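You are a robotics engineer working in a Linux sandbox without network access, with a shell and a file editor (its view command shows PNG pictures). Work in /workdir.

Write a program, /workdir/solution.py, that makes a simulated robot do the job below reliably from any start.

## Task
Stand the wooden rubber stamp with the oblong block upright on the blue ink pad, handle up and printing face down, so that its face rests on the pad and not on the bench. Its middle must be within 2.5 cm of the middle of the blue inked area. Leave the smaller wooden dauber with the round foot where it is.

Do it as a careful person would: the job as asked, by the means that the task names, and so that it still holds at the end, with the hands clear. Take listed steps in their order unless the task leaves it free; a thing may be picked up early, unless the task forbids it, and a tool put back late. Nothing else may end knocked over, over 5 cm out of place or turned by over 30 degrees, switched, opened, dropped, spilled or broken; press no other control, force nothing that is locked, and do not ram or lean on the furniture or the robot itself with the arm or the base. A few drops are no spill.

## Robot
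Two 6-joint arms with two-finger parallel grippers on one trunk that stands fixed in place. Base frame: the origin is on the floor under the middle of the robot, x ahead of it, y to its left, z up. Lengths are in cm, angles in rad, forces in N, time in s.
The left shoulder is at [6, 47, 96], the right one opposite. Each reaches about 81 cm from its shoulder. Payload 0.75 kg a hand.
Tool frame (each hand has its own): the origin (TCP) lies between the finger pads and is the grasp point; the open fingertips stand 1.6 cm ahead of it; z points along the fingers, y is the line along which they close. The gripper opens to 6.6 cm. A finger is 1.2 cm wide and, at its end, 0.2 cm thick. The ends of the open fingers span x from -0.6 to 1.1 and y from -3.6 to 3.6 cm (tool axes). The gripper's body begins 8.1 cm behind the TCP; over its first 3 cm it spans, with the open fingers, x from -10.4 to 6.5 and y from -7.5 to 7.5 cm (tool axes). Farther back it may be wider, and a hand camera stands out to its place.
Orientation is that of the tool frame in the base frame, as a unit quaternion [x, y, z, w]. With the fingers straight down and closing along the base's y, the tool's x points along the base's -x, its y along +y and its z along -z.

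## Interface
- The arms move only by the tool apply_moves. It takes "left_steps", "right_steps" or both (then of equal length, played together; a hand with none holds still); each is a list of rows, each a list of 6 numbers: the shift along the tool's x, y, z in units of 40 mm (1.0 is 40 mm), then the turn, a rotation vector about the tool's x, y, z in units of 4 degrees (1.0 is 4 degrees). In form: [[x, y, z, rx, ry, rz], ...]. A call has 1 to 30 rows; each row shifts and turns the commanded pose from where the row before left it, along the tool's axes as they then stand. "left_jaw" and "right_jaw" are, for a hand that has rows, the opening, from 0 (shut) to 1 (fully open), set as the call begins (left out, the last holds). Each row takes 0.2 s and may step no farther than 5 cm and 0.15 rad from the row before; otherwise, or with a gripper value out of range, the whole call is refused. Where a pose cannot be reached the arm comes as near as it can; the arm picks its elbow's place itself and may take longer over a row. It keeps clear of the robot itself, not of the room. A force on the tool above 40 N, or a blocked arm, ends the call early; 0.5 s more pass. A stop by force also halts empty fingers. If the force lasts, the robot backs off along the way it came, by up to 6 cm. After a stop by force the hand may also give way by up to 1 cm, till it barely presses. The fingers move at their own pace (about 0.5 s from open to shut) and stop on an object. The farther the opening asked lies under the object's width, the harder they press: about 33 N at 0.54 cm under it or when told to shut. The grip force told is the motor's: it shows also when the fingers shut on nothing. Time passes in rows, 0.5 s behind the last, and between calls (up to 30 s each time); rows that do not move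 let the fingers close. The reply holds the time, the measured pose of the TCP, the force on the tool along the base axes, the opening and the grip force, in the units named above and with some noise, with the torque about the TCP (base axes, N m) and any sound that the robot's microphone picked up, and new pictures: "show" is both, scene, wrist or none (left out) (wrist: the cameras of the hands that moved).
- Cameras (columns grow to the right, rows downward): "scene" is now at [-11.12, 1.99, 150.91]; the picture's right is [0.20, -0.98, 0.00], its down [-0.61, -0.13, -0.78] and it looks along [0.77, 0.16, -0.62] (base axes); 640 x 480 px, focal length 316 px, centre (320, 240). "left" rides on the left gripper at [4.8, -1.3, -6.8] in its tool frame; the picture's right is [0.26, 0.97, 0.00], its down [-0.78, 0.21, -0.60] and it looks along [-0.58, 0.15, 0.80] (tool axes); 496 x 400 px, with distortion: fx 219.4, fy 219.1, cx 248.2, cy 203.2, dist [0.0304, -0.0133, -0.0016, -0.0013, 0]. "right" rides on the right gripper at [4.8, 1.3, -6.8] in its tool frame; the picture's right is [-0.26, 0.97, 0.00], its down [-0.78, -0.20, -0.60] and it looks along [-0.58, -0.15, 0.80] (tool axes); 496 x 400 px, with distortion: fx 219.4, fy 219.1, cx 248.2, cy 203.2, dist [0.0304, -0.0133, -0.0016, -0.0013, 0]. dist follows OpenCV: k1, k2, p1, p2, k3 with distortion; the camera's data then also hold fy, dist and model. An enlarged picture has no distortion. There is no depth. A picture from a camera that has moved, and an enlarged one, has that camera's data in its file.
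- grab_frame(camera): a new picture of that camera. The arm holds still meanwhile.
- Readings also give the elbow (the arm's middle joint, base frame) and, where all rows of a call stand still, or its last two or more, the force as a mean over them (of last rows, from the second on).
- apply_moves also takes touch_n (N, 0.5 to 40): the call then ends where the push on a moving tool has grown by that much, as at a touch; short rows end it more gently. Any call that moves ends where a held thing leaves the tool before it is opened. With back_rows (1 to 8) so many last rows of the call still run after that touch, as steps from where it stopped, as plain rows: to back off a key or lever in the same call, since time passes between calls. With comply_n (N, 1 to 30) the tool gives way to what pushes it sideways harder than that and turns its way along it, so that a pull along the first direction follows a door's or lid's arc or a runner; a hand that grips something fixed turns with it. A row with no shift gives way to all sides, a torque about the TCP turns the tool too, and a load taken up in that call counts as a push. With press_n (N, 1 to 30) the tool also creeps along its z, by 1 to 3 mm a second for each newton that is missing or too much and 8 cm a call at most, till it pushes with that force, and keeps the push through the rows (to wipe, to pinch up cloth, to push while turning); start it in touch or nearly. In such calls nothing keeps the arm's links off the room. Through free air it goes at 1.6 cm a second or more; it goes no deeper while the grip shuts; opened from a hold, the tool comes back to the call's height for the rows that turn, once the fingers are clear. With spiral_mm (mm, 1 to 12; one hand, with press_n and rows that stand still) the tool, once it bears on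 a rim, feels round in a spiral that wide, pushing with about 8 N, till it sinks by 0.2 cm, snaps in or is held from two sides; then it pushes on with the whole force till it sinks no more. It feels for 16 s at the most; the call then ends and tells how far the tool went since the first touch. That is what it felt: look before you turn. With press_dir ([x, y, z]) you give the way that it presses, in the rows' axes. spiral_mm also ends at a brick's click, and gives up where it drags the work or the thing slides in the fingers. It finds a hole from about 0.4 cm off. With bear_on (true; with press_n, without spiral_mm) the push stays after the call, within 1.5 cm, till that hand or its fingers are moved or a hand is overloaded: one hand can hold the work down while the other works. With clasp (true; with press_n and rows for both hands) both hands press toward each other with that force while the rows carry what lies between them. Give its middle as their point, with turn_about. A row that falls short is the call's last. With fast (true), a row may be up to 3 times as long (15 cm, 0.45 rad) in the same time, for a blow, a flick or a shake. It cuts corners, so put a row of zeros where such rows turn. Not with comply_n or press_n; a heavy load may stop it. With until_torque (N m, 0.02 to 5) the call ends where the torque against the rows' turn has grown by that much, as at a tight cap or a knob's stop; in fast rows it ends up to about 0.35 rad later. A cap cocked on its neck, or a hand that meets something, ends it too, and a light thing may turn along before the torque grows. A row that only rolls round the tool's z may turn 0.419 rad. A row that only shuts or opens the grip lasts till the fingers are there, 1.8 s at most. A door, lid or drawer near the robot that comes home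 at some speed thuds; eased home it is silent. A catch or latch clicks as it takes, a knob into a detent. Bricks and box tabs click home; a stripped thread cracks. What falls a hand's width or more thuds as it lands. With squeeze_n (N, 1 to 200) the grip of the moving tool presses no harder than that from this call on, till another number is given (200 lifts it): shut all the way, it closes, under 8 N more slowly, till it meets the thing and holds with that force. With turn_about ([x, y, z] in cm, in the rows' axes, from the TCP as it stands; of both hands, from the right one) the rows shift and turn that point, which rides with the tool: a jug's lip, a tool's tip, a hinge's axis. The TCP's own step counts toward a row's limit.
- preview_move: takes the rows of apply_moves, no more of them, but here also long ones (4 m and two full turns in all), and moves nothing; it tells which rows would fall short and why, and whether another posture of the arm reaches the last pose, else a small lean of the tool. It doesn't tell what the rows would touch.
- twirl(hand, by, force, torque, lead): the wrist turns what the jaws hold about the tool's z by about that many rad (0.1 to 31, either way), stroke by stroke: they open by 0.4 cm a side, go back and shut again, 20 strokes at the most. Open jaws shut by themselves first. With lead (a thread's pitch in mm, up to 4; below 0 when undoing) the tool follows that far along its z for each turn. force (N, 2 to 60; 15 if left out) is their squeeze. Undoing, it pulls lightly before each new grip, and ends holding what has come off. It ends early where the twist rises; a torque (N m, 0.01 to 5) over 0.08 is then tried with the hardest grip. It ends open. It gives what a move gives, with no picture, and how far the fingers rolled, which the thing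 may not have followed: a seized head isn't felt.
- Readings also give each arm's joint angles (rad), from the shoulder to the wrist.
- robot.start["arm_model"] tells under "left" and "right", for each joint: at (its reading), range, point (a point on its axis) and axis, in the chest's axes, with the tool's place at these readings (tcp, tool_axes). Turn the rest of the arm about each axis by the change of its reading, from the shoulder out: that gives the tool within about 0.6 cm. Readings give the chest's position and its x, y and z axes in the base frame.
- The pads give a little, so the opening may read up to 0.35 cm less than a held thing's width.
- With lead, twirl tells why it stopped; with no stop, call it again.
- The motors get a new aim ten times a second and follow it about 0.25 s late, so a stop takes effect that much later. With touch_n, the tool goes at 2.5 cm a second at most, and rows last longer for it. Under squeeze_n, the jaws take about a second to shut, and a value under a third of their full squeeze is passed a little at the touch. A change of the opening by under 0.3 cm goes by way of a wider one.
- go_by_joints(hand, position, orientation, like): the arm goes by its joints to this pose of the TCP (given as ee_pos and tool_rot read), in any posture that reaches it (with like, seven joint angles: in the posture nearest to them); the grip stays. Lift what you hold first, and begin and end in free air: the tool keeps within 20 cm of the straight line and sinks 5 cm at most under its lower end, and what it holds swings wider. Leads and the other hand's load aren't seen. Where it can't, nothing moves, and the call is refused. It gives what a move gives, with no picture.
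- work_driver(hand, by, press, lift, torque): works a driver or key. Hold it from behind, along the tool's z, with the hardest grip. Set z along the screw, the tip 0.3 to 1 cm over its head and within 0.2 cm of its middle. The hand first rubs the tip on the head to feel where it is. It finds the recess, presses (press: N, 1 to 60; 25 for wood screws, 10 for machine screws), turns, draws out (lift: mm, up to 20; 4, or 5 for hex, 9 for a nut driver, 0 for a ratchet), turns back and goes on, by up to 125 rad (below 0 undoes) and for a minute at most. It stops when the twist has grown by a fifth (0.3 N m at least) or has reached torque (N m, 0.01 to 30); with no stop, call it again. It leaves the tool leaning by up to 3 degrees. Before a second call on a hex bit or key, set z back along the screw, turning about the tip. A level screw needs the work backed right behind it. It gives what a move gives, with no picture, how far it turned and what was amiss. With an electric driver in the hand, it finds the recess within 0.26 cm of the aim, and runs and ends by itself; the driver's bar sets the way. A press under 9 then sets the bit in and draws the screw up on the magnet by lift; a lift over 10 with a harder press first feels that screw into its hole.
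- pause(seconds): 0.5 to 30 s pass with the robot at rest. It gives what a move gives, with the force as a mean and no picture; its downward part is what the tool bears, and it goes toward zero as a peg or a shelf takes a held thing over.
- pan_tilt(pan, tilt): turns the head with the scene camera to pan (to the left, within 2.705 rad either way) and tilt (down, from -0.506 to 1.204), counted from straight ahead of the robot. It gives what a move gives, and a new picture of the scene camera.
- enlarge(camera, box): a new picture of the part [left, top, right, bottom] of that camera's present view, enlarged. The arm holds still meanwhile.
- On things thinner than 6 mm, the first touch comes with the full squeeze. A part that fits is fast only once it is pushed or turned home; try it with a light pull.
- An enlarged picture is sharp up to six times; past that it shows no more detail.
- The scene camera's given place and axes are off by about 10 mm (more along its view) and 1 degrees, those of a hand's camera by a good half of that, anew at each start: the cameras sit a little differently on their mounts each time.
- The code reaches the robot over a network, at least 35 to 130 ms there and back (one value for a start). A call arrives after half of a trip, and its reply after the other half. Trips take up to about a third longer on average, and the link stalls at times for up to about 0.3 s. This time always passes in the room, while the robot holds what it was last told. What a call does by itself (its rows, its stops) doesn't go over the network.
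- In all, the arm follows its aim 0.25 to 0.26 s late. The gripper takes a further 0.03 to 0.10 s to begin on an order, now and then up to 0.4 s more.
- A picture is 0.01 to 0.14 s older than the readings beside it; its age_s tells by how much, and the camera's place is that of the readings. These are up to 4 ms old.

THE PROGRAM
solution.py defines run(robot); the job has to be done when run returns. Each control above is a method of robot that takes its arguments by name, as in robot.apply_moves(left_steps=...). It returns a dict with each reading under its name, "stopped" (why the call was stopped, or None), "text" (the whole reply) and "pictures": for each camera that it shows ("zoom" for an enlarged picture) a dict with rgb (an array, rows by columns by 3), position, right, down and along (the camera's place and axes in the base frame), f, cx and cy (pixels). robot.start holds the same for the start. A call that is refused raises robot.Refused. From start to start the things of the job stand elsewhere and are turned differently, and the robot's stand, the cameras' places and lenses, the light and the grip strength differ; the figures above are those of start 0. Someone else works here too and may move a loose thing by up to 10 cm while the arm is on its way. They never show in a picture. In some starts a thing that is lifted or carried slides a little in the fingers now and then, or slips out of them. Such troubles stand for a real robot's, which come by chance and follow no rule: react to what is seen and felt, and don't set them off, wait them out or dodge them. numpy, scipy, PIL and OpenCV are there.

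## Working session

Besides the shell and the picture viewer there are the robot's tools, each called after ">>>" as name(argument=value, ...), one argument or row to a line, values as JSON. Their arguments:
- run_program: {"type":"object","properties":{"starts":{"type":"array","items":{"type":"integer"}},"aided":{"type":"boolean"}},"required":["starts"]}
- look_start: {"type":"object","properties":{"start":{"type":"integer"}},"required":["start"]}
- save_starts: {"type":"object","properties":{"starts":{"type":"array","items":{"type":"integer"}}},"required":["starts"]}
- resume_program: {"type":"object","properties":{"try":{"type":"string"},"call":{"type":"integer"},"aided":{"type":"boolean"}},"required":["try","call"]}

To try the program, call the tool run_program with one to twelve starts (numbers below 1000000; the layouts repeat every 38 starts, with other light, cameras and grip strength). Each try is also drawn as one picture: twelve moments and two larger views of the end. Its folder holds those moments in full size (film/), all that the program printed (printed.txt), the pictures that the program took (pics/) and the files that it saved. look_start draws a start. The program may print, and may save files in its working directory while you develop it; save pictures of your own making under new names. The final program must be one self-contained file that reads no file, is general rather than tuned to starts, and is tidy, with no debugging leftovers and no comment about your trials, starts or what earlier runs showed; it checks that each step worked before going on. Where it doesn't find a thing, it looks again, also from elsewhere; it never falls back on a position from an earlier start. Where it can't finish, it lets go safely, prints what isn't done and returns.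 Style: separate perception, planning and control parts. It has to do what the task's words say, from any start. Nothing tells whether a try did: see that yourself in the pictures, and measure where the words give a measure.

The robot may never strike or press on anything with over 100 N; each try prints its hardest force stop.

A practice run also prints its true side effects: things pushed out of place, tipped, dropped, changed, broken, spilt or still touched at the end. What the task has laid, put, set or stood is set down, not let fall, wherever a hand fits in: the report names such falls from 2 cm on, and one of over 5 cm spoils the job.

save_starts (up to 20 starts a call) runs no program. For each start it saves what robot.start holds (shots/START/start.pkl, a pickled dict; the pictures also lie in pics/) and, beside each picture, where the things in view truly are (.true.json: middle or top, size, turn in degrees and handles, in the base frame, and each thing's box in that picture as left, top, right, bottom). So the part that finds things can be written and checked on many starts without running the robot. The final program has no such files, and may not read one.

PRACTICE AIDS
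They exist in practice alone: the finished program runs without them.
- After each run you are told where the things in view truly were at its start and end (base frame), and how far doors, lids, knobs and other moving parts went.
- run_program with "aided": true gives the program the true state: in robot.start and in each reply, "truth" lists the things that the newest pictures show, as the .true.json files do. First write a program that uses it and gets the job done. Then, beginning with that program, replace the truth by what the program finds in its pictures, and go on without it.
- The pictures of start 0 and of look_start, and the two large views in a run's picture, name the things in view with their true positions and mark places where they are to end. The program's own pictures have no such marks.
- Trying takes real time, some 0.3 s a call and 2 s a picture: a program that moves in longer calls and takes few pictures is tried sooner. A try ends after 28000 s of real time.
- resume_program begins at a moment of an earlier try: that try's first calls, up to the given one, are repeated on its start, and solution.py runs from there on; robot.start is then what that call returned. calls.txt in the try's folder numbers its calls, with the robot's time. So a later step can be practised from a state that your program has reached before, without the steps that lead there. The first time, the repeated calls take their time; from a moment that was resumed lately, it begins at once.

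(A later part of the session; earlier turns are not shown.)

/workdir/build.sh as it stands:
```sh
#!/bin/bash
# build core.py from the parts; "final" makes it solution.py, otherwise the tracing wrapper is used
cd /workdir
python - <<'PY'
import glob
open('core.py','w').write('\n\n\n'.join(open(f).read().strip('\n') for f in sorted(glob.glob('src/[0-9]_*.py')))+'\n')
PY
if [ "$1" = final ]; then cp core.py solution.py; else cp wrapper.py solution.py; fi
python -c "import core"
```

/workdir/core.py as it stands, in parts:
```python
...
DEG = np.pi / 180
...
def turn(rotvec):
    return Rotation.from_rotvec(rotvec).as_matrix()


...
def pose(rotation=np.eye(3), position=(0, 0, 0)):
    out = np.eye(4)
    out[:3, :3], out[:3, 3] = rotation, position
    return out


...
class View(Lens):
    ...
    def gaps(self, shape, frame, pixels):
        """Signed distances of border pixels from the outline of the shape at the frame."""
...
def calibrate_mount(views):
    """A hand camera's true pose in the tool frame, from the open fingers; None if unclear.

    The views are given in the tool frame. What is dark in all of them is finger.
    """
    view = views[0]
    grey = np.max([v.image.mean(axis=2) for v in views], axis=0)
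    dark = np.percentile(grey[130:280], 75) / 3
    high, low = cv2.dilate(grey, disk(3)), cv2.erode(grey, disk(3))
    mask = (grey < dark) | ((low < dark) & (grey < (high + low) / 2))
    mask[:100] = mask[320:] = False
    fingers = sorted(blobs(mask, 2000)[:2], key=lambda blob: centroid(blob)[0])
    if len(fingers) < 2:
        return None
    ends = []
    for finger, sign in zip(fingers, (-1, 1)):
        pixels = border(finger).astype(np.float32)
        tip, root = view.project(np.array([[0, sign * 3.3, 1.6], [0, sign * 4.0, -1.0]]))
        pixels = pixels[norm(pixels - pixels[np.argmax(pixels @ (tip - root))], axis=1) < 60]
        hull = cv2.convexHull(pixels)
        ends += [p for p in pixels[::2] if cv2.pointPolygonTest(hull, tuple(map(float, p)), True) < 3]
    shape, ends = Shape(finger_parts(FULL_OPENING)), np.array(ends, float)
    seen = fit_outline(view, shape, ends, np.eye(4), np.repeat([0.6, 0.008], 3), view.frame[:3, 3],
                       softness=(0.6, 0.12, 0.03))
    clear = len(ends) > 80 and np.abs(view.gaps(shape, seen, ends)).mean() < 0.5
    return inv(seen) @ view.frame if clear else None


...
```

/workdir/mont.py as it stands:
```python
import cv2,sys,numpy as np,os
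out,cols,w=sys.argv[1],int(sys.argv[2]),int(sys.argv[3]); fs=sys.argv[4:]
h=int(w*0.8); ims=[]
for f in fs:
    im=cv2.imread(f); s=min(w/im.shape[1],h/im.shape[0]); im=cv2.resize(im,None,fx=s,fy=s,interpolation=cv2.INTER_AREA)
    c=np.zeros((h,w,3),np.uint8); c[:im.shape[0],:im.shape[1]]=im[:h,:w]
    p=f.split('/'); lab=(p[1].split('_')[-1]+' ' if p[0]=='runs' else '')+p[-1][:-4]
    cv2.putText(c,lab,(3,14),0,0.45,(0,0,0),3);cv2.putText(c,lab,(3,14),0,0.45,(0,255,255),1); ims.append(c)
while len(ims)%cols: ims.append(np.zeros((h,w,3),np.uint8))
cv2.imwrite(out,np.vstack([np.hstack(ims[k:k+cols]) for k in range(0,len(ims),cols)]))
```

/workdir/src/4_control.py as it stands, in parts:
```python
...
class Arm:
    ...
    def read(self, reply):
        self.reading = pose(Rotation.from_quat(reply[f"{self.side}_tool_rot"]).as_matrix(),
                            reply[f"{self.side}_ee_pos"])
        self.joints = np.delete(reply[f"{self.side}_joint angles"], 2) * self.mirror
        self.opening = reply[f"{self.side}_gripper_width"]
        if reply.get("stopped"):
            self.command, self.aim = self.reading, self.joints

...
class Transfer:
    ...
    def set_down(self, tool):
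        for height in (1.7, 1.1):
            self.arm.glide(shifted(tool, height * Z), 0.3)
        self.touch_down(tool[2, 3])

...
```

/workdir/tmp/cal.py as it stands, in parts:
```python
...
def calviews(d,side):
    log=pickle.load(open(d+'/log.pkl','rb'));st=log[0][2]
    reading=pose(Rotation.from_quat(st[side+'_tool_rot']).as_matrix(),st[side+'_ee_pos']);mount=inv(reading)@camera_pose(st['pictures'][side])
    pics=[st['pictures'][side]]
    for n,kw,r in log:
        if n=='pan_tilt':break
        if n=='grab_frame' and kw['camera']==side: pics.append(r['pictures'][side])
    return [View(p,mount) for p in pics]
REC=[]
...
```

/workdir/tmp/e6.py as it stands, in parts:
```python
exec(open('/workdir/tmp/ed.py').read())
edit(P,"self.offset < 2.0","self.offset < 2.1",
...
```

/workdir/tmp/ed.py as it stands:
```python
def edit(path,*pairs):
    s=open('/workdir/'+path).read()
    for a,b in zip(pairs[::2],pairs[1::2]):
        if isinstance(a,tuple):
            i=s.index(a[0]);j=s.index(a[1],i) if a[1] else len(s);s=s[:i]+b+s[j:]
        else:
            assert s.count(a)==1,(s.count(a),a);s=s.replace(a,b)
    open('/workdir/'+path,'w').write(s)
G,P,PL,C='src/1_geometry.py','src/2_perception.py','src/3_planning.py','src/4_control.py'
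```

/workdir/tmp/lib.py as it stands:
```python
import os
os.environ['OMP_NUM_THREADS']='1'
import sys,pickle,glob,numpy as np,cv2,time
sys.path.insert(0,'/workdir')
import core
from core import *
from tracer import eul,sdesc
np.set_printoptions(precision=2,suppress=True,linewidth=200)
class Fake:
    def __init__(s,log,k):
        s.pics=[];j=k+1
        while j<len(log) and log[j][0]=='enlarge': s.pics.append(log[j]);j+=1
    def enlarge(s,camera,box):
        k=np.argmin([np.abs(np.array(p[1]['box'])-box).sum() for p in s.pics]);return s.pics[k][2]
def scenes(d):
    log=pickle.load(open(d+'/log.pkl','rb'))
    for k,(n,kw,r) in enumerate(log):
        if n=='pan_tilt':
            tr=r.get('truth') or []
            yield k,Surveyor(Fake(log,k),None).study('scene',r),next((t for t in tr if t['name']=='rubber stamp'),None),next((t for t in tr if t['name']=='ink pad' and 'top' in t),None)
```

View /workdir/tmp/m.png

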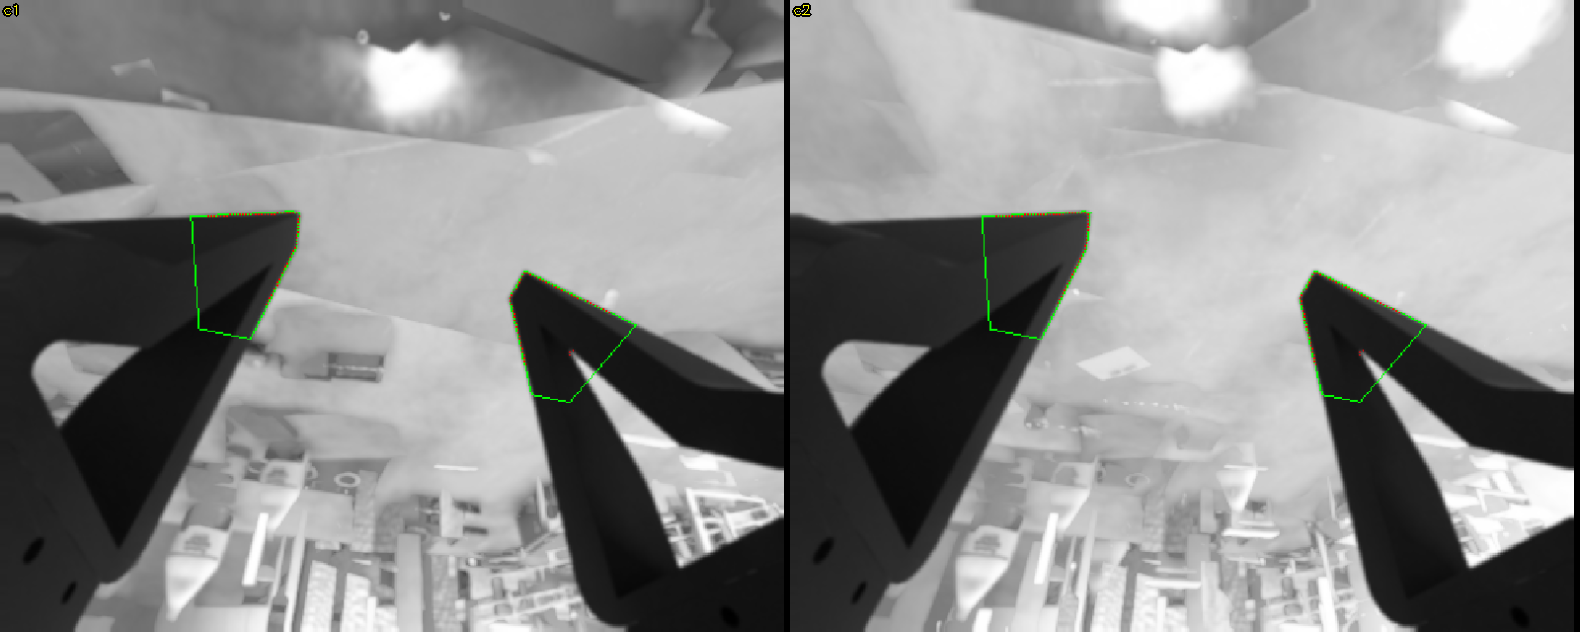

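```bash
cd /workdir && cat > tmp/cal2.py <<'E'
__name__='x';exec(open('/workdir/tmp/cal.py').read());__name__='__main__'
from multiprocessing import Pool
def one(d):
    out=[]
    for side in SIDES:
        V=calviews(d,side)
        for n in range(3,len(V)+1):
            REC.clear();m=calibrate_mount(V[:n])
            if not REC: out.append((9,d[5:],side,n,'nofingers'));continue
            e,r,g,_=REC[0];out.append((np.percentile(g,85),d[5:],side,n,len(e),'mean %.2f p90 %.2f'%(g.mean(),np.percentile(g,90)),r[:3,3],m is not None))
    return out
R=sum(Pool(2).map(one,sorted(d[:-8] for d in glob.glob('runs/0[12]*/log.pkl'))),[])
print(len(R),np.percentile([r[0] for r in R],[5,50,90]))
for r in sorted([r for r in R if r[0]>0.7 or r[-1] is not True or r[3]>3],key=lambda r:r[1:4]): print('%.2f'%r[0],*r[1:])
E
python tmp/cal2.py
```

```text
190 [0.39 0.44 0.49]
0.51 010_start16 right 3 116 mean 0.65 p90 0.69 [ 0.01 -0.5   1.14] False
0.50 010_start16 right 4 118 mean 0.54 p90 0.55 [ 0.02 -0.49  1.13] False
0.44 010_start16 right 5 117 mean 0.48 p90 0.48 [ 0.02 -0.49  1.12] True
0.49 012_start16 right 3 115 mean 0.67 p90 0.56 [ 0.02 -0.49  1.11] False
0.52 012_start16 right 4 118 mean 0.54 p90 0.59 [ 0.01 -0.5   1.14] False
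0.44 012_start16 right 5 117 mean 0.48 p90 0.48 [ 0.02 -0.49  1.12] True
2.65 012_start8 right 3 120 mean 1.21 p90 4.70 [ 0.32 -0.43  0.17] False
2.86 012_start8 right 4 117 mean 1.22 p90 4.18 [ 0.32 -0.42  0.16] False
0.41 012_start8 right 5 115 mean 0.22 p90 0.46 [ 0.29 -0.41  0.13] True
0.42 014_start40 right 3 117 mean 0.52 p90 0.47 [ 0.31 -0.2   0.74] False
0.44 014_start40 right 4 117 mean 0.52 p90 0.49 [ 0.3  -0.19  0.74] False
0.44 014_start40 right 5 117 mean 0.52 p90 0.49 [ 0.3  -0.19  0.74] False
0.44 014_start40 right 6 117 mean 0.52 p90 0.49 [ 0.3  -0.19  0.74] False
0.44 014_start40 right 7 117 mean 0.52 p90 0.49 [ 0.3  -0.19  0.74] False
1.22 014_start49 right 3 126 mean 0.62 p90 1.88 [ 0.77  0.11 -0.54] False
0.74 014_start49 right 4 120 mean 0.57 p90 1.85 [ 0.76  0.12 -0.56] False
0.38 014_start49 right 5 115 mean 0.20 p90 0.41 [ 0.75  0.12 -0.57] True
0.45 021_start146 left 3 118 mean 0.76 p90 0.51 [0.31 0.38 0.66] False
0.45 021_start146 left 4 118 mean 0.76 p90 0.51 [0.31 0.38 0.66] False
0.46 021_start146 left 5 118 mean 0.76 p90 0.48 [0.3  0.38 0.67] False
0.46 021_start146 left 6 118 mean 0.76 p90 0.48 [0.3  0.38 0.67] False
0.46 021_start146 left 7 118 mean 0.76 p90 0.48 [0.3  0.38 0.67] False
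```

```bash
cd /workdir && python - <<'E'
exec(open('/workdir/tmp/ed.py').read())
edit(P,'np.abs(view.gaps(shape, seen, ends)).mean() < 0.5','np.percentile(np.abs(view.gaps(shape, seen, ends)), 75) < 0.7')
E
./build.sh; cat > tmp/holds.py <<'E'
import glob,re,sys,numpy as np
np.set_printoptions(precision=2,suppress=True,linewidth=200)
V=lambda s:np.array([float(x) for x in s.split()])
rows=[]
for f in sorted(sum((glob.glob(p+'/trace.txt') for p in sys.argv[1:]),[])):
    t=open(f).read()
    for m in re.finditer('-- take',t):
        pre,post=t[:m.start()],re.split('-- let_go',t[m.end():])[0]
        leg=re.findall(r'LEG (\w+) (\w+) cost (\S+) \(grasp (\S+)\) open \S+ \[.*?\] (az\S+ dip\S+)',pre)[-1]
        if leg[1]!='knob': continue
        a=V(re.findall(r'stamp match \S+ at \[(.*?)\]',pre)[-1]);h=re.findall(r'held#\d+ match (\S+) pinch \[(.*?)\]',post)
        w=re.findall(r' w(\S+)/(\d+)',post)
        if h: rows.append((V(h[0][1])[2],f[5:-10],leg[3],leg[4],a,V(h[0][1]),V(h[-1][1]),'/'.join(w[1]),'LOST' if 'left the tool' in post else ''))
rows.sort(key=lambda r:-r[0]);print(len(rows))
for i,r in enumerate(rows):
    if i<24 or r[-1] or float(r[-2].split('/')[0])<2.8: print(*r[1:])
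d=np.array([r[5]-r[4] for r in rows]);print(d.mean(0),d.std(0))
E
python tmp/holds.py 'runs/01[1-7]*' 'runs/02[01]*'
```

```text
114
021_start145 11.2 az-58 dip35 [ 0.19 -0.18  1.26] [-0.13  0.1   1.69] [-0.05  0.07  1.75] 3.00/33 
015_start36 4.5 az-42 dip42 [0.05 0.05 1.  ] [-0.44  0.13  1.57] [-0.38  0.15  1.62] 3.04/22 
021_start145 3.1 az-51 dip35 [ 0.32 -0.08  0.63] [-0.06  0.06  1.38] [-0.06  0.06  1.38] 2.93/34 LOST
014_start52 3.0 az-50 dip42 [0.35 0.11 0.69] [-0.28  0.12  1.35] [-0.2   0.09  1.3 ] 3.01/24 
016_start41 2.7 az-48 dip60 [0.27 0.01 1.32] [0.17 0.12 1.32] [0.2  0.14 1.54] 2.93/33 
021_start141 3.2 az-59 dip35 [0.04 0.05 1.13] [-0.05  0.08  1.32] [-0.04  0.13  1.45] 3.04/33 
021_start146 0.1 az-77 dip46 [ 0.69 -0.36  0.96] [0.51 0.63 1.26] [0.79 0.42 0.4 ] 2.69/23 
013_start31 3.1 az-51 dip38 [0.09 0.1  0.86] [-0.15  0.1   1.24] [-0.13  0.13  1.39] 3.03/32 
014_start65 3.2 az-58 dip35 [ 0.04 -0.01  0.97] [-0.14  0.09  1.22] [-0.09  0.12  1.24] 3.08/23 
013_start32 2.5 az-71 dip42 [0.27 0.01 0.66] [-0.24  0.1   1.17] [-0.19  0.16  1.24] 3.01/20 
017_start46 3.1 az-51 dip35 [ 0.27 -0.05  0.64] [0.77 0.07 1.16] [0.84 0.06 1.19] 2.88/33 
016_start46 3.1 az-51 dip35 [0.25 0.05 0.69] [-0.01  0.09  1.13] [0.07 0.1  1.1 ] 2.92/31 
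021_start146 3.1 az-65 dip42 [0.28 0.1  0.87] [-0.12  0.73  1.12] [-0.1   0.76  1.39] 3.08/24 
021_start146 0.1 az9 dip42 [0.74 0.24 0.74] [0.51 0.69 1.12] [0.51 0.69 1.12] 2.61/23 LOST
017_start75 2.3 az-35 dip32 [0.13 0.05 1.08] [0.25 0.11 1.  ] [0.35 0.12 0.92] 2.90/33 
012_start3 1.3 az-78 dip46 [0.2  0.02 0.94] [-0.    0.14  0.99] [0.11 0.1  0.91] 2.95/33 
017_start51 0.5 az-28 dip60 [0.25 0.07 0.64] [ 0.11 -0.22  0.98] [ 0.13 -0.21  0.93] 2.85/29 
012_start13 2.6 az84 dip46 [-0.11 -0.3   0.28] [-0.09 -0.11  0.94] [-0.03 -0.15  1.02] 2.99/32 
012_start16 0.5 az80 dip60 [ 0.18 -0.07  0.87] [ 0.29 -0.05  0.91] [ 0.32 -0.09  0.89] 2.94/30 
016_start67 2.5 az-56 dip42 [0.43 0.1  0.66] [0.3  0.11 0.89] [0.3  0.11 0.89] 2.92/22 
016_start67 0.0 az-67 dip26 [0.35 0.01 0.34] [1.43 0.04 0.87] [1.44 0.03 0.88] 2.52/21 
016_start45 0.1 az-80 dip42 [ 0.4  -0.18  0.44] [0.21 0.14 0.83] [0.24 0.15 0.91] 2.88/33 
017_start92 0.5 az86 dip50 [ 0.2  -0.1   0.88] [ 0.2  -0.07  0.83] [ 0.2  -0.07  0.83] 2.97/27 
021_start128 3.0 az-51 dip38 [0.39 0.1  0.6 ] [0.04 0.11 0.8 ] [0.05 0.14 0.81] 2.88/27 
014_start40 0.1 az-99 dip46 [ 0.22 -0.06  0.5 ] [-0.    0.11  0.68] [0.12 0.06 0.48] 2.78/33 
012_start12 0.4 az-31 dip60 [ 0.19 -0.09  0.37] [ 0.13 -0.03  0.63] [-0.04 -0.03  0.73] 2.75/33 
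014_start52 0.0 az71 dip26 [-0.14  0.18  0.21] [-0.17 -0.01  0.6 ] [-0.01  0.02  0.62] 2.75/24 
021_start133 0.1 az-23 dip60 [0.24 0.04 0.39] [ 0.22 -0.12  0.56] [ 0.29 -0.1   0.53] 2.77/29 
012_start18 0.1 az-38 dip42 [ 0.31 -0.03  0.36] [-0.03  0.19  0.55] [0.09 0.14 0.4 ] 2.72/27 
012_start17 0.1 az-36 dip50 [0.2  0.1  0.31] [ 0.12 -0.16  0.54] [ 0.29 -0.05  0.12] 2.75/26 
021_start173 0.1 az-38 dip50 [ 0.12 -0.27  0.39] [ 0.07 -0.12  0.53] [ 0.19 -0.1   0.41] 2.76/33 
012_start13 0.1 az-43 dip46 [0.15 0.01 0.35] [ 0.1  -0.1   0.51] [ 0.07 -0.12  0.6 ] 2.83/32 LOST
016_start46 0.0 az19 dip23 [0.28 0.12 0.29] [0.31 0.11 0.51] [0.31 0.1  0.47] 2.69/32 
013_start21 0.1 az-35 dip46 [0.18 0.12 0.37] [ 0.13 -0.1   0.49] [ 0.17 -0.12  0.6 ] 2.78/33 
016_start57 0.0 az38 dip23 [0.31 0.02 0.27] [ 0.34 -0.11  0.49] [ 0.32 -0.09  0.26] 2.77/33 
017_start97 0.1 az-42 dip42 [0.06 0.11 0.35] [ 0.06 -0.05  0.48] [ 0.03 -0.08  0.56] 2.73/33 LOST
016_start54 0.2 az48 dip46 [0.2  0.02 0.29] [ 0.12 -0.09  0.46] [ 0.18 -0.11  0.55] 2.66/33 
016_start55 0.2 az-77 dip60 [ 0.39 -0.03  0.33] [ 0.32 -0.04  0.46] [ 0.4  -0.06  0.37] 2.78/23 
017_start57 0.9 az-32 dip42 [0.24 0.13 0.39] [0.36 0.08 0.45] [0.38 0.09 0.41] 2.76/32 
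016_start57 0.0 az29 dip23 [ 0.13 -0.09  0.17] [ 0.12 -0.13  0.43] [ 0.12 -0.15  0.38] 2.75/33 
016_start46 0.0 az-9 dip23 [0.23 0.15 0.24] [0.37 0.13 0.41] [1.45 0.14 0.75] 2.71/33 
020_start56 0.1 az-44 dip38 [ 0.08 -0.    0.29] [0.04 0.07 0.35] [0.18 0.07 0.22] 2.77/30 
014_start33 0.0 az-76 dip32 [ 0.4  -0.03  0.25] [0.36 0.03 0.33] [0.39 0.05 0.3 ] 2.78/33 
017_start46 1.1 az-37 dip38 [0.25 0.07 0.11] [0.17 0.11 0.33] [0.29 0.14 0.37] 2.67/33 
016_start57 0.0 az-41 dip32 [ 0.24 -0.2   0.3 ] [ 0.22 -0.08  0.32] [ 0.18 -0.1   0.39] 2.77/33 
015_start36 0.0 az-11 dip42 [ 0.49 -0.01  0.27] [0.66 0.05 0.31] [0.66 0.04 0.32] 2.75/22 
016_start41 0.0 az-4 dip32 [ 0.7  -0.03 -0.02] [0.78 0.23 0.31] [0.84 0.17 0.11] 2.58/33 
016_start43 0.1 az36 dip42 [0.16 0.06 0.27] [0.14 0.05 0.3 ] [0.21 0.03 0.3 ] 2.67/33 
016_start57 0.0 az-17 dip23 [ 0.14 -0.16  0.26] [ 0.13 -0.07  0.29] [ 0.14 -0.09  0.34] 2.77/33 
021_start117 1.4 az-64 dip46 [0.09 0.03 0.93] [-0.02  0.03  0.28] [0.1  0.08 0.15] 2.75/33 
016_start50 0.0 az-57 dip23 [0.33 0.19 0.26] [0.45 0.08 0.27] [0.41 0.07 0.57] 2.77/32 
016_start51 0.0 az63 dip23 [0.53 0.02 0.26] [ 0.52 -0.06  0.26] [ 0.51 -0.05  0.23] 2.75/29 
016_start57 0.0 az-43 dip29 [0.21 0.03 0.23] [ 0.18 -0.05  0.26] [ 0.16 -0.08  0.34] 2.75/33 
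017_start51 0.7 az41 dip46 [0.24 0.07 0.21] [ 0.24 -0.02  0.26] [ 0.24 -0.05  0.24] 2.75/29 
017_start92 0.2 az-30 dip46 [ 0.19 -0.05  0.34] [ 0.21 -0.12  0.26] [ 0.24 -0.11  0.33] 2.76/27 
016_start57 0.0 az-46 dip29 [0.12 0.01 0.21] [ 0.12 -0.05  0.25] [ 0.11 -0.07  0.31] 2.75/33 
016_start57 0.0 az20 dip26 [ 0.3  -0.21  0.19] [ 0.27 -0.1   0.25] [ 0.28 -0.11  0.25] 2.71/32 
016_start67 0.0 az-10 dip42 [ 0.36 -0.05  0.21] [0.34 0.01 0.25] [0.35 0.02 0.15] 2.76/22 
012_start8 0.1 az-54 dip38 [0.08 0.1  0.21] [0.05 0.03 0.24] [0.13 0.03 0.19] 2.77/33 
021_start135 0.1 az-33 dip42 [ 0.24 -0.02  0.38] [ 0.26 -0.05  0.23] [ 0.37 -0.03  0.16] 2.74/27 
012_start5 0.6 az-70 dip50 [0.1  0.08 0.26] [0.24 0.19 0.22] [0.35 0.21 0.1 ] 2.76/27 
016_start57 0.0 az65 dip23 [0.41 0.04 0.25] [ 0.51 -0.04  0.22] [ 0.5  -0.05  0.25] 2.77/33 
016_start57 0.0 az27 dip23 [ 0.25 -0.07  0.23] [ 0.35 -0.07  0.19] [ 0.35 -0.07  0.3 ] 2.77/33 
016_start51 0.0 az-14 dip38 [0.37 0.   0.14] [ 0.37 -0.11  0.17] [ 0.37 -0.11  0.16] 2.69/29 
017_start59 1.2 az21 dip35 [ 0.42 -0.03  0.15] [ 0.38 -0.    0.1 ] [ 0.38 -0.01  0.08] 2.74/25 
017_start80 0.1 az-49 dip38 [-0.05 -0.09  0.03] [-0.08  0.02  0.08] [-0.01  0.04  0.02] 2.72/33 
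[-0.05  0.04  0.13] [0.19 0.18 0.19]
```

```bash
cd /workdir && for r in 128 135; do echo == $r; grep -E 'TRUE pad|LEG|-- (take|set_down)|PRINT|STAMP|touched' runs/021_start$r/trace.txt | cut -c1-150 | uniq;  grep -B3 'PRINT Start' runs/021_start$r/trace.txt | grep -v err | cut -c1-150; done; echo; grep -vE '        err' runs/021_start130/trace.txt | tail -48 | cut -c1-170
```

```text
== 128
      TRUE pad [56.8, -2.0, 86.4] -12.0
  STAMP match 0.882 mid [55.19 -6.97 87.45] yaw -1 tilt 82 roll 10
  LEG left knob cost 4.7 (grasp 2.0) open 5.2 [55.09 -4.47 88.25] az-56 dip38 roll-0 -> PAD [54.98 -4.26 92.68] az-45 dip47 roll124 [1.2s]
  LEG left knob cost 6.7 (grasp 3.0) open 5.2 [54.92 -4.3  88.43] az-51 dip38 roll0 -> PAD [54.83 -4.08 92.87] az-48 dip43 roll119 [1.0s]
  -- take
      TRUE pad [57.4, -0.2, 86.4] 1.0
  -- set_down
    touched at -0.46
  STAMP match 0.944 mid [60.59 17.1  86.24] yaw 66 tilt 90 roll 0
  LEG left knob cost 1.0 (grasp 0.1) open 5.2 [58.43 18.09 86.79] az-29 dip60 roll0 -> PAD [56.09 -2.08 92.3 ] az-73 dip30 roll-174 [0.8s]
PRINT Starting over: the stamp is not where it was.
  STAMP match 0.946 mid [60.59 17.1  86.24] yaw 66 tilt 90 roll 0
  LEG left knob cost 2.4 (grasp 0.5) open 5.2 [58.3  18.16 87.05] az-29 dip60 roll0 -> PAD [56.   -1.84 92.46] az-73 dip30 roll-174 [0.7s]
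PRINT Starting over: the stamp is not where it was.
  STAMP match 0.946 mid [60.56 17.09 86.26] yaw 65 tilt 90 roll 0
  LEG left knob cost 3.8 (grasp 0.2) open 5.2 [58.41 18.09 86.81] az-35 dip60 roll0 -> PAD [56.08 -2.09 92.3 ] az-70 dip30 roll-168 [0.8s]
  LEG left knob cost 3.1 (grasp 1.5) open 5.2 [58.33 18.24 86.76] az-55 dip42 roll0 -> PAD [56.03 -2.14 92.43] az-51 dip40 roll-139 [0.7s]
  -- take
  -- set_down
    touched at -0.17
  STAMP match 0.927 mid [56.11 -2.13 89.88] yaw 6 tilt 0 roll 0
PRINT Done: the stamp stands on the pad, 0.5 cm from the middle of the ink.
      #64 t92.7 l rows21 p[55.51, 21.66, 96.87] F[-16  10  -2] w5.16/0 
    track#65 stamp match 0.944 at [-1.22  0.   11.87] jump [-1.52  0.25  0.8 ] twist [  1.45 -16.03   0.73]
PRINT Starting over: the stamp is not where it was.
--
      #76 t112.7 l rows21 p[55.46, 21.43, 98.03] F[-18  10  -4] w5.16/0 
    track#77 stamp match 0.943 at [-0.58  0.33 13.02] jump [-1.7   0.28  1.  ] twist [  1.43 -15.93   1.01]
PRINT Starting over: the stamp is not where it was.
== 135
      TRUE pad [59.0, -4.7, 86.4] -62.0
  STAMP match 0.912 mid [67.4  -5.02 86.31] yaw -2 tilt 92 roll -15
  LEG right block cost 9.1 (grasp 2.5) open 3.2 [64.95 -7.98 88.44] az13 dip48 roll2 -> relay [ 61.28 -45.95  87.04] az60 dip32 roll0 [0.7s]
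  LEG right block cost 9.9 (grasp 2.5) open 3.2 [64.93 -7.98 88.43] az13 dip45 roll2 -> relay [ 61.27 -45.97  87.03] az60 dip29 roll0 [0.7s]
  -- take
      TRUE pad [58.5, -4.4, 86.4] -58.0
  -- set_down
    touched at 1.27
  STAMP match 0.941 mid [ 61.11 -44.17  85.82] yaw 51 tilt 90 roll 0
  LEG right knob cost 0.2 (grasp 0.1) open 5.2 [ 59.15 -42.6   86.33] az-39 dip46 roll-0 -> PAD [57.35 -5.21 92.01] az27 dip45 roll-180 [0.6s]
  LEG right knob cost 0.2 (grasp 0.1) open 5.2 [ 59.15 -42.6   86.33] az-39 dip46 roll-0 -> PAD [57.35 -5.21 92.01] az27 dip45 roll-180 [0.7s]
PRINT Starting over: the stamp is not where it was.
  STAMP match 0.940 mid [ 62.48 -35.32  85.81] yaw 54 tilt 90 roll -0
  LEG right block cost 3.9 (grasp 0.2) open 4.2 [ 63.39 -39.34  86.32] az54 dip42 roll-0 -> relay [ 61.3  -45.9   86.33] az60 dip42 roll-0 [0.8s]
  -- take
  -- set_down
    touched at 0.08
  STAMP match 0.945 mid [ 59.93 -42.2   85.76] yaw 57 tilt 90 roll -0
  LEG right knob cost 0.2 (grasp 0.1) open 5.2 [ 57.8  -40.82  86.26] az-33 dip42 roll-0 -> PAD [57.5  -5.31 91.99] az42 dip48 roll180 [0.5s]
  LEG right knob cost 0.1 (grasp 0.1) open 5.2 [ 57.8  -40.82  86.26] az-33 dip42 roll-0 -> PAD [57.43 -5.21 91.99] az27 dip49 roll180 [0.6s]
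  -- take
  -- set_down
    touched at 0.62
  STAMP match 0.934 mid [57.83 -5.97 89.5 ] yaw 116 tilt 0 roll -0
PRINT Done: the stamp stands on the pad, 1.0 cm from the middle of the ink.
      TRUE stamp [62.9, -34.7, 86.6] 54.0 89 84.9
    track#57 stamp match 0.000 at [1.65 0.15 4.87] jump [0. 0. 0.] twist [0. 0. 0.]
PRINT Starting over: the stamp is not where it was.

      #84 t118.1 r rows6 p[59.79, -46.82, 89.24] F[ 32 -10  -3] w5.21/0 
    track#85 stamp match 0.947 at [0.95 0.02 1.68] jump [-0.05  0.12 -0.28] twist [0.37 1.23 1.2 ]
    slack [ 0.38 -0.98  1.62] [2.74 3.37 0.72]
      #86 t119.7 r rows4 p[59.6, -46.4, 87.75] F[31 -9 -4] w5.21/0 
    track#87 stamp match 0.901 at [ 0.19 -0.04  0.2 ] jump [ 0.07  0.08 -0.17] twist [0.16 0.35 0.28]
    slack [ 0.32 -1.16  1.67] [2.74 3.37 0.72]
  -- take
      #88 t121.5 r rows4 p[59.56, -46.38, 87.77] F[30 -8  0] w2.93/33 
      TRUE stamp [58.2, -44.4, 86.6] -149.0 89 84.9
      #89 t123.2 r rows6 p[59.98, -46.43, 90.85] F[ 8 -2 -8] w2.93/33 
      TRUE stamp [58.7, -44.4, 89.6] -149.0 87 87.6
  -- carry
    held#90 match 0.942 pinch [ 0.07 -0.19  0.36] twist [ 0.09  0.2  -0.15]
    placement PAD cost 0.0 [51.75 -2.82 91.89] az-3 dip43 roll-145; stamp mid [52.13 -2.73 89.47] yaw -119 tilt 0 roll 0
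      #91 t129.0 r rows25 p[56.44, -11.81, 98.19] F[-5 -5  2] w2.93/33 
      TRUE stamp [56.2, -10.7, 96.9] -113.0 3 92.8
    held#92 match 0.960 pinch [ 0.08 -0.27  0.42] twist [-0.08  0.16 -0.15]
    track#92 pad match 0.970 at [-13.14   1.86   6.12] jump [0.28 1.58 1.82] twist [-3.91  2.59 -0.16]
    slack [ 0.88 -2.26  0.16] [ 0.35  3.69 -1.52]
    placement PAD cost 0.0 [51.66 -2.87 91.89] az-3 dip43 roll-144; stamp mid [52.13 -2.73 89.47] yaw -119 tilt 0 roll 0
      #93 t131.5 r rows8 p[52.44, -5.3, 94.33] F[-13 -18  -2] w2.93/33 
      TRUE stamp [52.1, -4.2, 93.0] -115.0 1 89.1
    held#94 match 0.963 pinch [ 0.06 -0.26  0.43] twist [-0.02  0.05  0.11]
    placement PAD cost 0.0 [51.67 -2.88 91.91] az-3 dip43 roll-144; stamp mid [52.13 -2.73 89.47] yaw -119 tilt 0 roll -0
  -- set_down
      #95 t132.8 r rows3 p[52.56, -4.97, 93.52] F[-10 -13   1] w2.93/32 
      TRUE stamp [52.2, -3.9, 92.2] -115.0 1 88.2
      #96 t134.0 r rows3 p[52.42, -4.94, 93.39] F[17 22 -2] w2.93/33 
      TRUE stamp [52.1, -3.8, 92.1] -115.0 1 88.1
      #97 t135.2 r rows3 p[52.39, -4.84, 93.44] F[ 5  6 -5] w2.93/32 
      TRUE stamp [52.0, -3.7, 92.1] -114.0 1 88.2
      #98 t136.4 r rows3 p[52.39, -4.85, 93.49] F[ 4  4 -4] w2.93/33 
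      TRUE stamp [52.0, -3.7, 92.2] -114.0 1 88.2
      #99 t137.5 r rows3 p[52.39, -4.86, 93.51] F[10 12 -1] w2.93/32 
      #100 t138.7 r rows3 p[52.38, -4.86, 93.52] F[6 9 0] w2.93/33 
      #101 t139.9 r rows3 p[52.36, -4.9, 93.66] F[15 22 -3] w2.93/33 
      TRUE stamp [52.0, -3.8, 92.4] -114.0 1 88.4
    touched at 1.58
  -- let_go
      #102 t141.4 r rows4 p[52.35, -4.91, 93.74] F[14 19 -4] w6.61/0 
      TRUE stamp [52.5, -2.5, 90.3] -114.0 0 86.4
      #103 t143.0 r rows5 p[52.27, -4.97, 96.49] F[15 22  0] w6.61/0 
      #104 t145.2 r rows8 p[49.22, -5.51, 102.35] F[ 3  1 -8] w6.61/0 
      #105 t151.8 r rows30 p[35.67, -48.17, 110.7] F[12  1  7] w6.61/0 
      #106 t152.6 r rows1 p[35.65, -48.17, 110.69] F[12  0  6] w6.61/0 
  pad match 0.918 [51.97 -2.52 86.49] yaw -129
  STAMP match 0.923 mid [52.63 -1.09 90.39] yaw 67 tilt 0 roll 0
PRINT Done: the stamp stands on the pad, 1.6 cm from the middle of the ink.
```

```bash
cd /workdir && cat > tmp/rel.py <<'E'
import glob,re,sys,numpy as np
rows=[]
for f in sorted(sum((glob.glob(p+'/trace.txt') for p in sys.argv[1:]),[])):
    t=open(f).read()
    for m in re.finditer(r'touched at (\S+)',t):
        pat=r'TRUE stamp \[(.*?)\] (\S+) (\S+) (\S+)'
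        a=re.findall(pat,t[:m.start()])[-1];b=(re.findall(pat,re.split('STAMP match',t[m.end():])[0]) or [a])[-1]
        pa,pb=(np.array(eval(x[0])) for x in (a,b))
        n=len(re.findall(r'#\d+ t',t[t.rfind('-- set_down',0,m.start()):m.start()]))
        rows.append((round(pa[2]-pb[2],1),f[5:-10],'touch',m[1],'tilt',a[2],b[2],'slide %.1f'%np.linalg.norm((pa-pb)[:2]),n))
rows.sort(reverse=True);print(len(rows),np.percentile([float(r[3]) for r in rows],[0,5,25,50,75,95,100]))
for r in rows[:14]: print(*r)
E
python tmp/rel.py 'runs/01[1-7]*' 'runs/02[01]*'; sed -n '/#93 /,/#97 /p' runs/021_start130/trace.txt | grep -E 'err|#' | cut -c1-150; python - <<'E'
exec(open('/workdir/tmp/lib.py').read())
log=pickle.load(open('runs/021_start130/log.pkl','rb'))
for k in range(93,104):
    n,kw,r=log[k]
    if n=='apply_moves': print(k,r['right_joint angles'],r['right_ee_pos'],r['right_ft_force'],r['right_torque'],np.sum(kw['right_steps'],0)[:3]*4)
E
ls runs/021_start130/film; python mont.py tmp/m.png 2 640 runs/021_start130/ov_094.jpg $(ls runs/021_start130/film/* | sed -n 10p)
```

```text
135 [-0.97  -0.551 -0.185  0.03   0.485  1.319  2.52 ]
4.3 014_start35 touch 0.40 tilt 2 107 slide 7.2 6
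2.8 017_start46 touch 2.24 tilt 7 0 slide 3.1 7
2.3 012_start12 touch 1.34 tilt 5 0 slide 1.0 7
2.1 021_start130 touch 1.58 tilt 1 0 slide 1.4 7
1.8 014_start65 touch 1.28 tilt 0 0 slide 1.3 7
1.7 021_start130 touch 1.02 tilt 91 89 slide 1.7 8
1.4 016_start50 touch 1.15 tilt 7 3 slide 0.9 6
1.3 013_start29 touch 0.30 tilt 2 0 slide 0.4 6
1.2 012_start17 touch -0.03 tilt 90 89 slide 1.9 8
1.1 014_start52 touch 0.52 tilt 6 3 slide 1.0 7
1.1 012_start12 touch 0.80 tilt 88 89 slide 1.3 6
1.0 014_start42 touch 0.02 tilt 91 89 slide 1.6 9
0.9 017_start57 touch 0.59 tilt 3 0 slide 0.5 7
0.9 012_start7 touch 0.79 tilt 89 89 slide 0.7 6
      #93 t131.5 r rows8 p[52.44, -5.3, 94.33] F[-13 -18  -2] w2.93/33 
        err [-0.1  -0.16 -0.23] dq [ -2  -8  21   2 -13   1] way [1 1 0 0 1 1] lag [ -5  -3  24   3 -17   4]
    held#94 match 0.963 pinch [ 0.06 -0.26  0.43] twist [-0.02  0.05  0.11]
      #95 t132.8 r rows3 p[52.56, -4.97, 93.52] F[-10 -13   1] w2.93/32 
        err [ 0.02  0.17 -0.26] dq [ -1  10 -13   7   4  -7] way [1 1 0 0 0 1] lag [-5  7 11 10  3 -3]
      #96 t134.0 r rows3 p[52.42, -4.94, 93.39] F[17 22 -2] w2.93/33 
        err [-0.12  0.2   0.21] dq [ 5  0 -3 -4  2  4] way [1 0 1 0 0 1] lag [ 0 54  7  6  5  1]
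      #97 t135.2 r rows3 p[52.39, -4.84, 93.44] F[ 5  6 -5] w2.93/32 
93 [0.915, 0.726, 0.0, 1.031, -0.719, 1.042, -1.265] [52.44, -5.3, 94.33] [-13.1, -18.1, -2.5] [0.32, -0.09, 0.21] [-8.34 -1.77 -0.22]
95 [0.916, 0.75, 0.0, 1.012, -0.721, 1.042, -1.26] [52.56, -4.97, 93.52] [-10.2, -13.2, 1.3] [-0.05, 0.21, -0.18] [-0.63  0.12  0.67]
96 [0.922, 0.745, 0.0, 1.033, -0.738, 1.028, -1.236] [52.42, -4.94, 93.39] [17.4, 22.5, -1.9] [-0.16, 0.24, -0.32] [ 1.45 -0.91 -1.86]
97 [0.922, 0.74, 0.0, 1.04, -0.742, 1.019, -1.23] [52.39, -4.84, 93.44] [4.8, 5.7, -5.0] [0.37, -0.03, 0.27] [-0.16  0.13  0.21]
98 [0.922, 0.74, 0.0, 1.04, -0.744, 1.019, -1.229] [52.39, -4.85, 93.49] [3.9, 3.6, -4.4] [0.25, -0.14, 0.22] [-0.16  0.13  0.21]
99 [0.922, 0.74, 0.0, 1.04, -0.744, 1.019, -1.227] [52.39, -4.86, 93.51] [9.6, 12.1, -0.9] [-0.14, 0.15, -0.15] [-0.16  0.13  0.21]
100 [0.922, 0.74, 0.0, 1.04, -0.744, 1.019, -1.234] [52.38, -4.86, 93.52] [6.4, 9.0, -0.2] [-0.07, 0.12, -0.19] [-0.16  0.13  0.21]
101 [0.922, 0.737, 0.0, 1.04, -0.742, 1.023, -1.236] [52.36, -4.9, 93.66] [15.4, 21.8, -3.2] [-0.31, 0.04, -0.21] [ 0.64 -0.51 -0.81]
102 [0.922, 0.735, 0.0, 1.042, -0.742, 1.023, -1.236] [52.35, -4.91, 93.74] [14.1, 19.1, -3.5] [-0.23, 0.0, -0.14] [0. 0. 0.]
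103 [0.923, 0.682, 0.0, 1.056, -0.75, 1.014, -1.229] [52.27, -4.97, 96.49] [15.4, 21.7, -0.1] [-0.27, 0.02, -0.25] [ 1.61 -1.18 -2.03]
00_0s.png
01_12s.png
02_27s.png
03_45s.png
04_57s.png
05_70s.png
06_82s.png
07_93s.png
08_107s.png
09_129s.png
10_145s.png
11_154s.png
```

View /workdir/tmp/m.png

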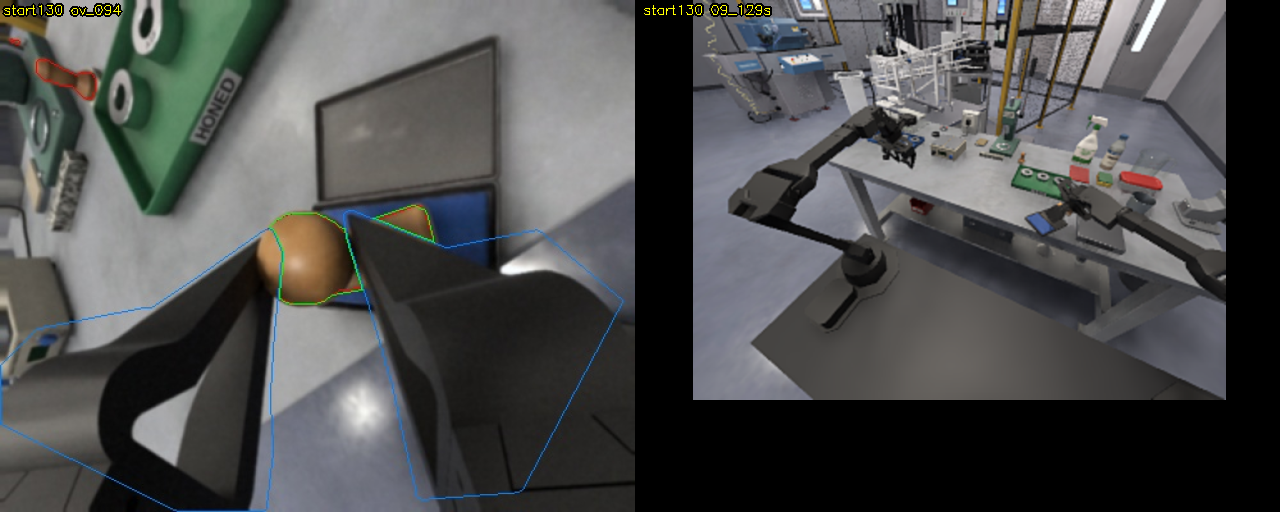

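```bash
cd /workdir && cat > tmp/td.py <<'E'
exec(open('/workdir/tmp/lib.py').read())
import re
for d in sorted(sum((glob.glob(p) for p in sys.argv[1:]),[])):
    log=pickle.load(open(d+'/log.pkl','rb'));cmd={};info={}
    for k,(n,kw,r) in enumerate(log):
        if n=='go_by_joints': cmd[kw['hand']]=pose(Rotation.from_quat(kw['orientation']).as_matrix(),kw['position'])
        if n=='apply_moves':
            s='left' if 'left_steps' in kw else 'right';rd=pose(Rotation.from_quat(r[s+'_tool_rot']).as_matrix(),r[s+'_ee_pos'])
            for row in kw[s+'_steps']: cmd[s]=cmd[s]@pose(turn(np.array(row[3:])*4*DEG),np.array(row[:3])*4)
            if r['stopped']: cmd[s]=rd
            info[k]=(rd[2,3],cmd[s][2,3]-rd[2,3],r[s+'_ft_force'][2])
    t=open(d+'/trace.txt').read()
    for m in re.finditer(r'-- set_down(.*?)touched at (\S+)',t,re.S):
        ks=[int(x) for x in re.findall(r'#(\d+) t',m[1])]
        print(d[9:],m[2],' | '.join('%.2f %.1f %.0f'%(info[k][0]-info[j][0],*info[k][1:]) for j,k in zip(ks,ks[1:])))
E
python tmp/td.py 'runs/02[01]*'; sed -n '/-- set_down/,/STAMP match/p' runs/014_start35/trace.txt | grep -v err | head -32 | cut -c1-150
```

```text
start56 0.20 -0.28 0.8 6 | -0.31 0.8 5 | -0.21 0.7 2 | -0.10 0.5 4 | -0.30 0.5 7 | 0.00 0.2 9 | -0.01 0.7 6
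start56 -0.05 -0.65 0.7 5 | -0.72 1.1 -3 | -0.07 0.8 5 | -0.15 0.7 4 | -0.19 0.6 3 | -0.02 0.3 2 | -0.01 0.9 5
start117 0.09 -0.43 0.7 5 | -0.30 0.7 7 | -0.80 1.2 -2 | -0.01 0.9 6 | -0.05 0.7 1 | 0.01 1.1 4
start126 0.24 -0.67 0.4 6 | -0.38 0.5 5 | -0.56 0.7 1 | -0.02 0.5 2 | -0.01 0.2 4 | 0.02 0.6 -1
start126 -0.12 -1.04 0.6 6 | -0.60 0.9 1 | -0.16 0.8 2 | -0.25 0.7 2 | -0.18 0.6 5 | -0.01 0.3 5 | 0.00 0.8 -0
start128 -0.46 -0.72 0.4 5 | -0.05 0.2 7 | -0.36 0.2 6 | -0.27 0.2 6 | -0.31 0.2 5 | -0.30 0.2 6 | -0.17 0.1 8 | -0.09 -0.1 7 | 0.00 -0.4 10 | 0.00 0.1 6
start128 -0.17 -0.69 0.6 6 | -0.32 0.7 6 | -0.61 1.0 0 | -0.33 1.0 3 | -0.18 0.9 1 | -0.01 0.6 6 | -0.04 0.3 3 | 0.04 0.8 6
start130 1.02 -0.62 2.6 -3 | -0.09 2.4 -6 | 0.02 2.0 -2 | 0.00 1.8 1 | 0.02 1.4 -2 | 0.00 1.2 1 | 0.03 2.3 -6
start130 1.58 -0.13 3.6 -2 | 0.05 3.3 -5 | 0.05 2.9 -4 | 0.02 2.6 -1 | 0.01 2.3 -0 | 0.14 3.3 -3
start132 0.28 -0.69 -0.7 4 | -0.07 -0.9 4 | -0.20 -1.0 6 | -0.46 -0.8 6 | -0.05 -1.1 7 | 0.00 -1.4 6 | 0.09 -0.9 6
start132 -0.41 -0.71 1.1 6 | -0.45 1.3 3 | -0.25 1.2 1 | -0.54 1.5 0 | -0.04 1.2 3 | -0.13 1.0 2 | -0.02 0.8 4 | 0.01 1.3 -0
start133 0.87 -0.63 0.6 5 | -0.10 0.4 6 | -0.01 0.1 7 | -0.03 -0.1 8 | -0.03 -0.4 10 | -0.05 -0.6 11 | 0.02 0.4 5
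start133 -0.31 -0.39 0.6 7 | -0.40 0.7 5 | -0.55 1.0 3 | 0.00 0.7 6 | -0.40 0.8 4 | -0.24 0.7 4 | -0.16 0.6 5 | 0.01 0.3 7 | -0.01 0.8 4
start135 1.27 -0.26 -0.2 8 | -0.10 -0.4 9 | -0.04 -0.6 11 | -0.01 -0.9 13 | 0.00 -1.2 15 | 0.00 -1.5 16 | -0.02 -0.4 10
start135 0.08 -0.59 0.4 4 | -0.34 0.5 4 | -0.26 0.5 4 | -0.32 0.5 4 | -0.12 0.3 6 | 0.00 0.0 5 | -0.01 0.4 5
start135 0.62 -0.52 2.8 2 | -0.09 2.6 2 | -0.23 2.5 -3 | 0.09 2.1 1 | -0.03 2.7 -6
start141 0.04 -0.58 0.7 2 | -0.45 0.9 4 | -0.15 0.7 2 | -0.18 0.6 5 | -0.27 0.6 0 | -0.02 0.3 4 | 0.02 0.7 5
start145 -0.09 -0.80 -0.6 2 | -0.79 -0.1 1 | -0.19 -0.2 3 | -0.51 -0.0 0 | 0.09 -0.4 2 | -0.06 -0.6 4 | -0.01 -0.1 2
start146 -0.50 -0.51 0.3 5 | -0.31 0.3 5 | -0.36 0.4 4 | -0.42 0.5 3 | -0.42 0.7 2 | -0.06 0.4 4 | -0.21 0.4 5 | -0.02 0.1 8 | 0.00 0.6 5
start146 -0.53 -0.73 -0.7 3 | -0.20 -0.8 6 | -0.33 -0.8 4 | -0.36 -0.7 4 | -0.36 -0.7 3 | -0.12 -0.8 4 | -0.06 -1.1 5 | -0.09 -1.3 8 | -0.01 -0.8 5
start146 0.21 -0.16 -0.5 5 | -0.24 -0.6 5 | -0.21 -0.6 5 | -0.38 -0.6 2 | 0.01 -0.9 6 | -0.02 -1.1 5 | -0.01 -0.6 2
start151 0.01 -0.98 0.6 6 | -0.37 0.7 6 | -0.45 0.9 3 | -0.02 0.6 4 | -0.01 0.3 6 | -0.01 0.8 4
start151 -0.26 -0.81 0.8 4 | -0.23 0.7 6 | -0.71 1.1 -2 | -0.09 0.9 4 | -0.18 0.8 -2 | -0.02 0.5 0 | 0.00 1.0 4
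start173 1.06 -0.20 -0.5 8 | -0.26 -0.5 8 | -0.27 -0.5 9 | -0.09 -0.7 11 | 0.00 -1.0 11 | -0.01 -1.3 15 | 0.00 -1.6 17 | 0.00 -1.9 20 | -0.02 -0.7 10
start173 -0.21 -0.83 0.8 4 | -0.47 0.9 1 | -0.35 1.0 3 | -0.16 0.8 0 | -0.11 0.7 1 | -0.01 0.4 7 | 0.00 0.9 -0
  -- set_down
      #38 t54.2 l rows3 p[60.1, 17.45, 94.86] F[ 8 -3  6] w2.84/33 
      TRUE stamp [61.1, 18.3, 92.6] -66.0 2 88.6
      #39 t55.4 l rows3 p[59.94, 17.53, 94.11] F[ 28 -15   2] w2.84/33 
      TRUE stamp [60.9, 18.4, 91.8] -66.0 2 87.9
      #40 t56.6 l rows3 p[59.87, 17.46, 93.89] F[ 19 -10   0] w2.84/33 
      TRUE stamp [60.9, 18.4, 91.6] -66.0 2 87.6
      #41 t57.8 l rows3 p[59.79, 17.5, 93.75] F[ 26 -14   4] w2.84/33 
      TRUE stamp [60.8, 18.4, 91.4] -66.0 2 87.5
      #42 t59.0 l rows3 p[59.78, 17.5, 93.78] F[ 8 -3 -2] w2.84/33 
      TRUE stamp [60.8, 18.4, 91.5] -66.0 2 87.5
      #43 t60.2 l rows3 p[59.73, 17.53, 93.83] F[-6  4 -8] w2.84/33 
      TRUE stamp [60.7, 18.4, 91.5] -66.0 2 87.5
    touched at 0.40
  -- let_go
      #44 t61.8 l rows4 p[59.84, 17.46, 94.25] F[19 -9  2] w6.60/0 
      TRUE stamp [54.2, 15.2, 87.2] -67.0 107 84.5
      #45 t63.4 l rows5 p[59.86, 17.48, 96.68] F[19 -9 -1] w6.60/0 
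      #46 t65.6 l rows8 p[58.41, 18.26, 105.27] F[-5  2 -9] w6.60/0 
      #47 t71.8 l rows28 p[35.54, 48.23, 110.42] F[12  1  8] w6.60/0 
  pad match 0.962 [60.82 18.26 84.08] yaw -155
  STAMP match 0.794 mid [54.67 15.33 85.  ] yaw -247 tilt 108 roll -1
  -- set_down
      #78 t111.3 l rows3 p[59.65, 18.76, 93.82] F[-5  4  3] w2.87/33 
      TRUE stamp [60.1, 18.4, 91.7] 26.0 3 87.6
      #79 t112.5 l rows3 p[59.9, 18.55, 93.65] F[ 4 -2  7] w2.87/32 
      TRUE stamp [60.4, 18.2, 91.5] 26.0 4 87.4
      #80 t113.8 l rows3 p[59.84, 18.65, 93.21] F[-9  3  1] w2.87/33 
      TRUE stamp [60.3, 18.3, 91.1] 26.0 4 87.0
      #81 t115.0 l rows3 p[59.86, 18.72, 92.82] F[-9  2  2] w2.87/33 
      TRUE stamp [60.3, 18.3, 90.7] 26.0 4 86.6
      #82 t116.2 l rows3 p[59.86, 18.72, 92.58] F[-13   4   2] w2.87/33 
```

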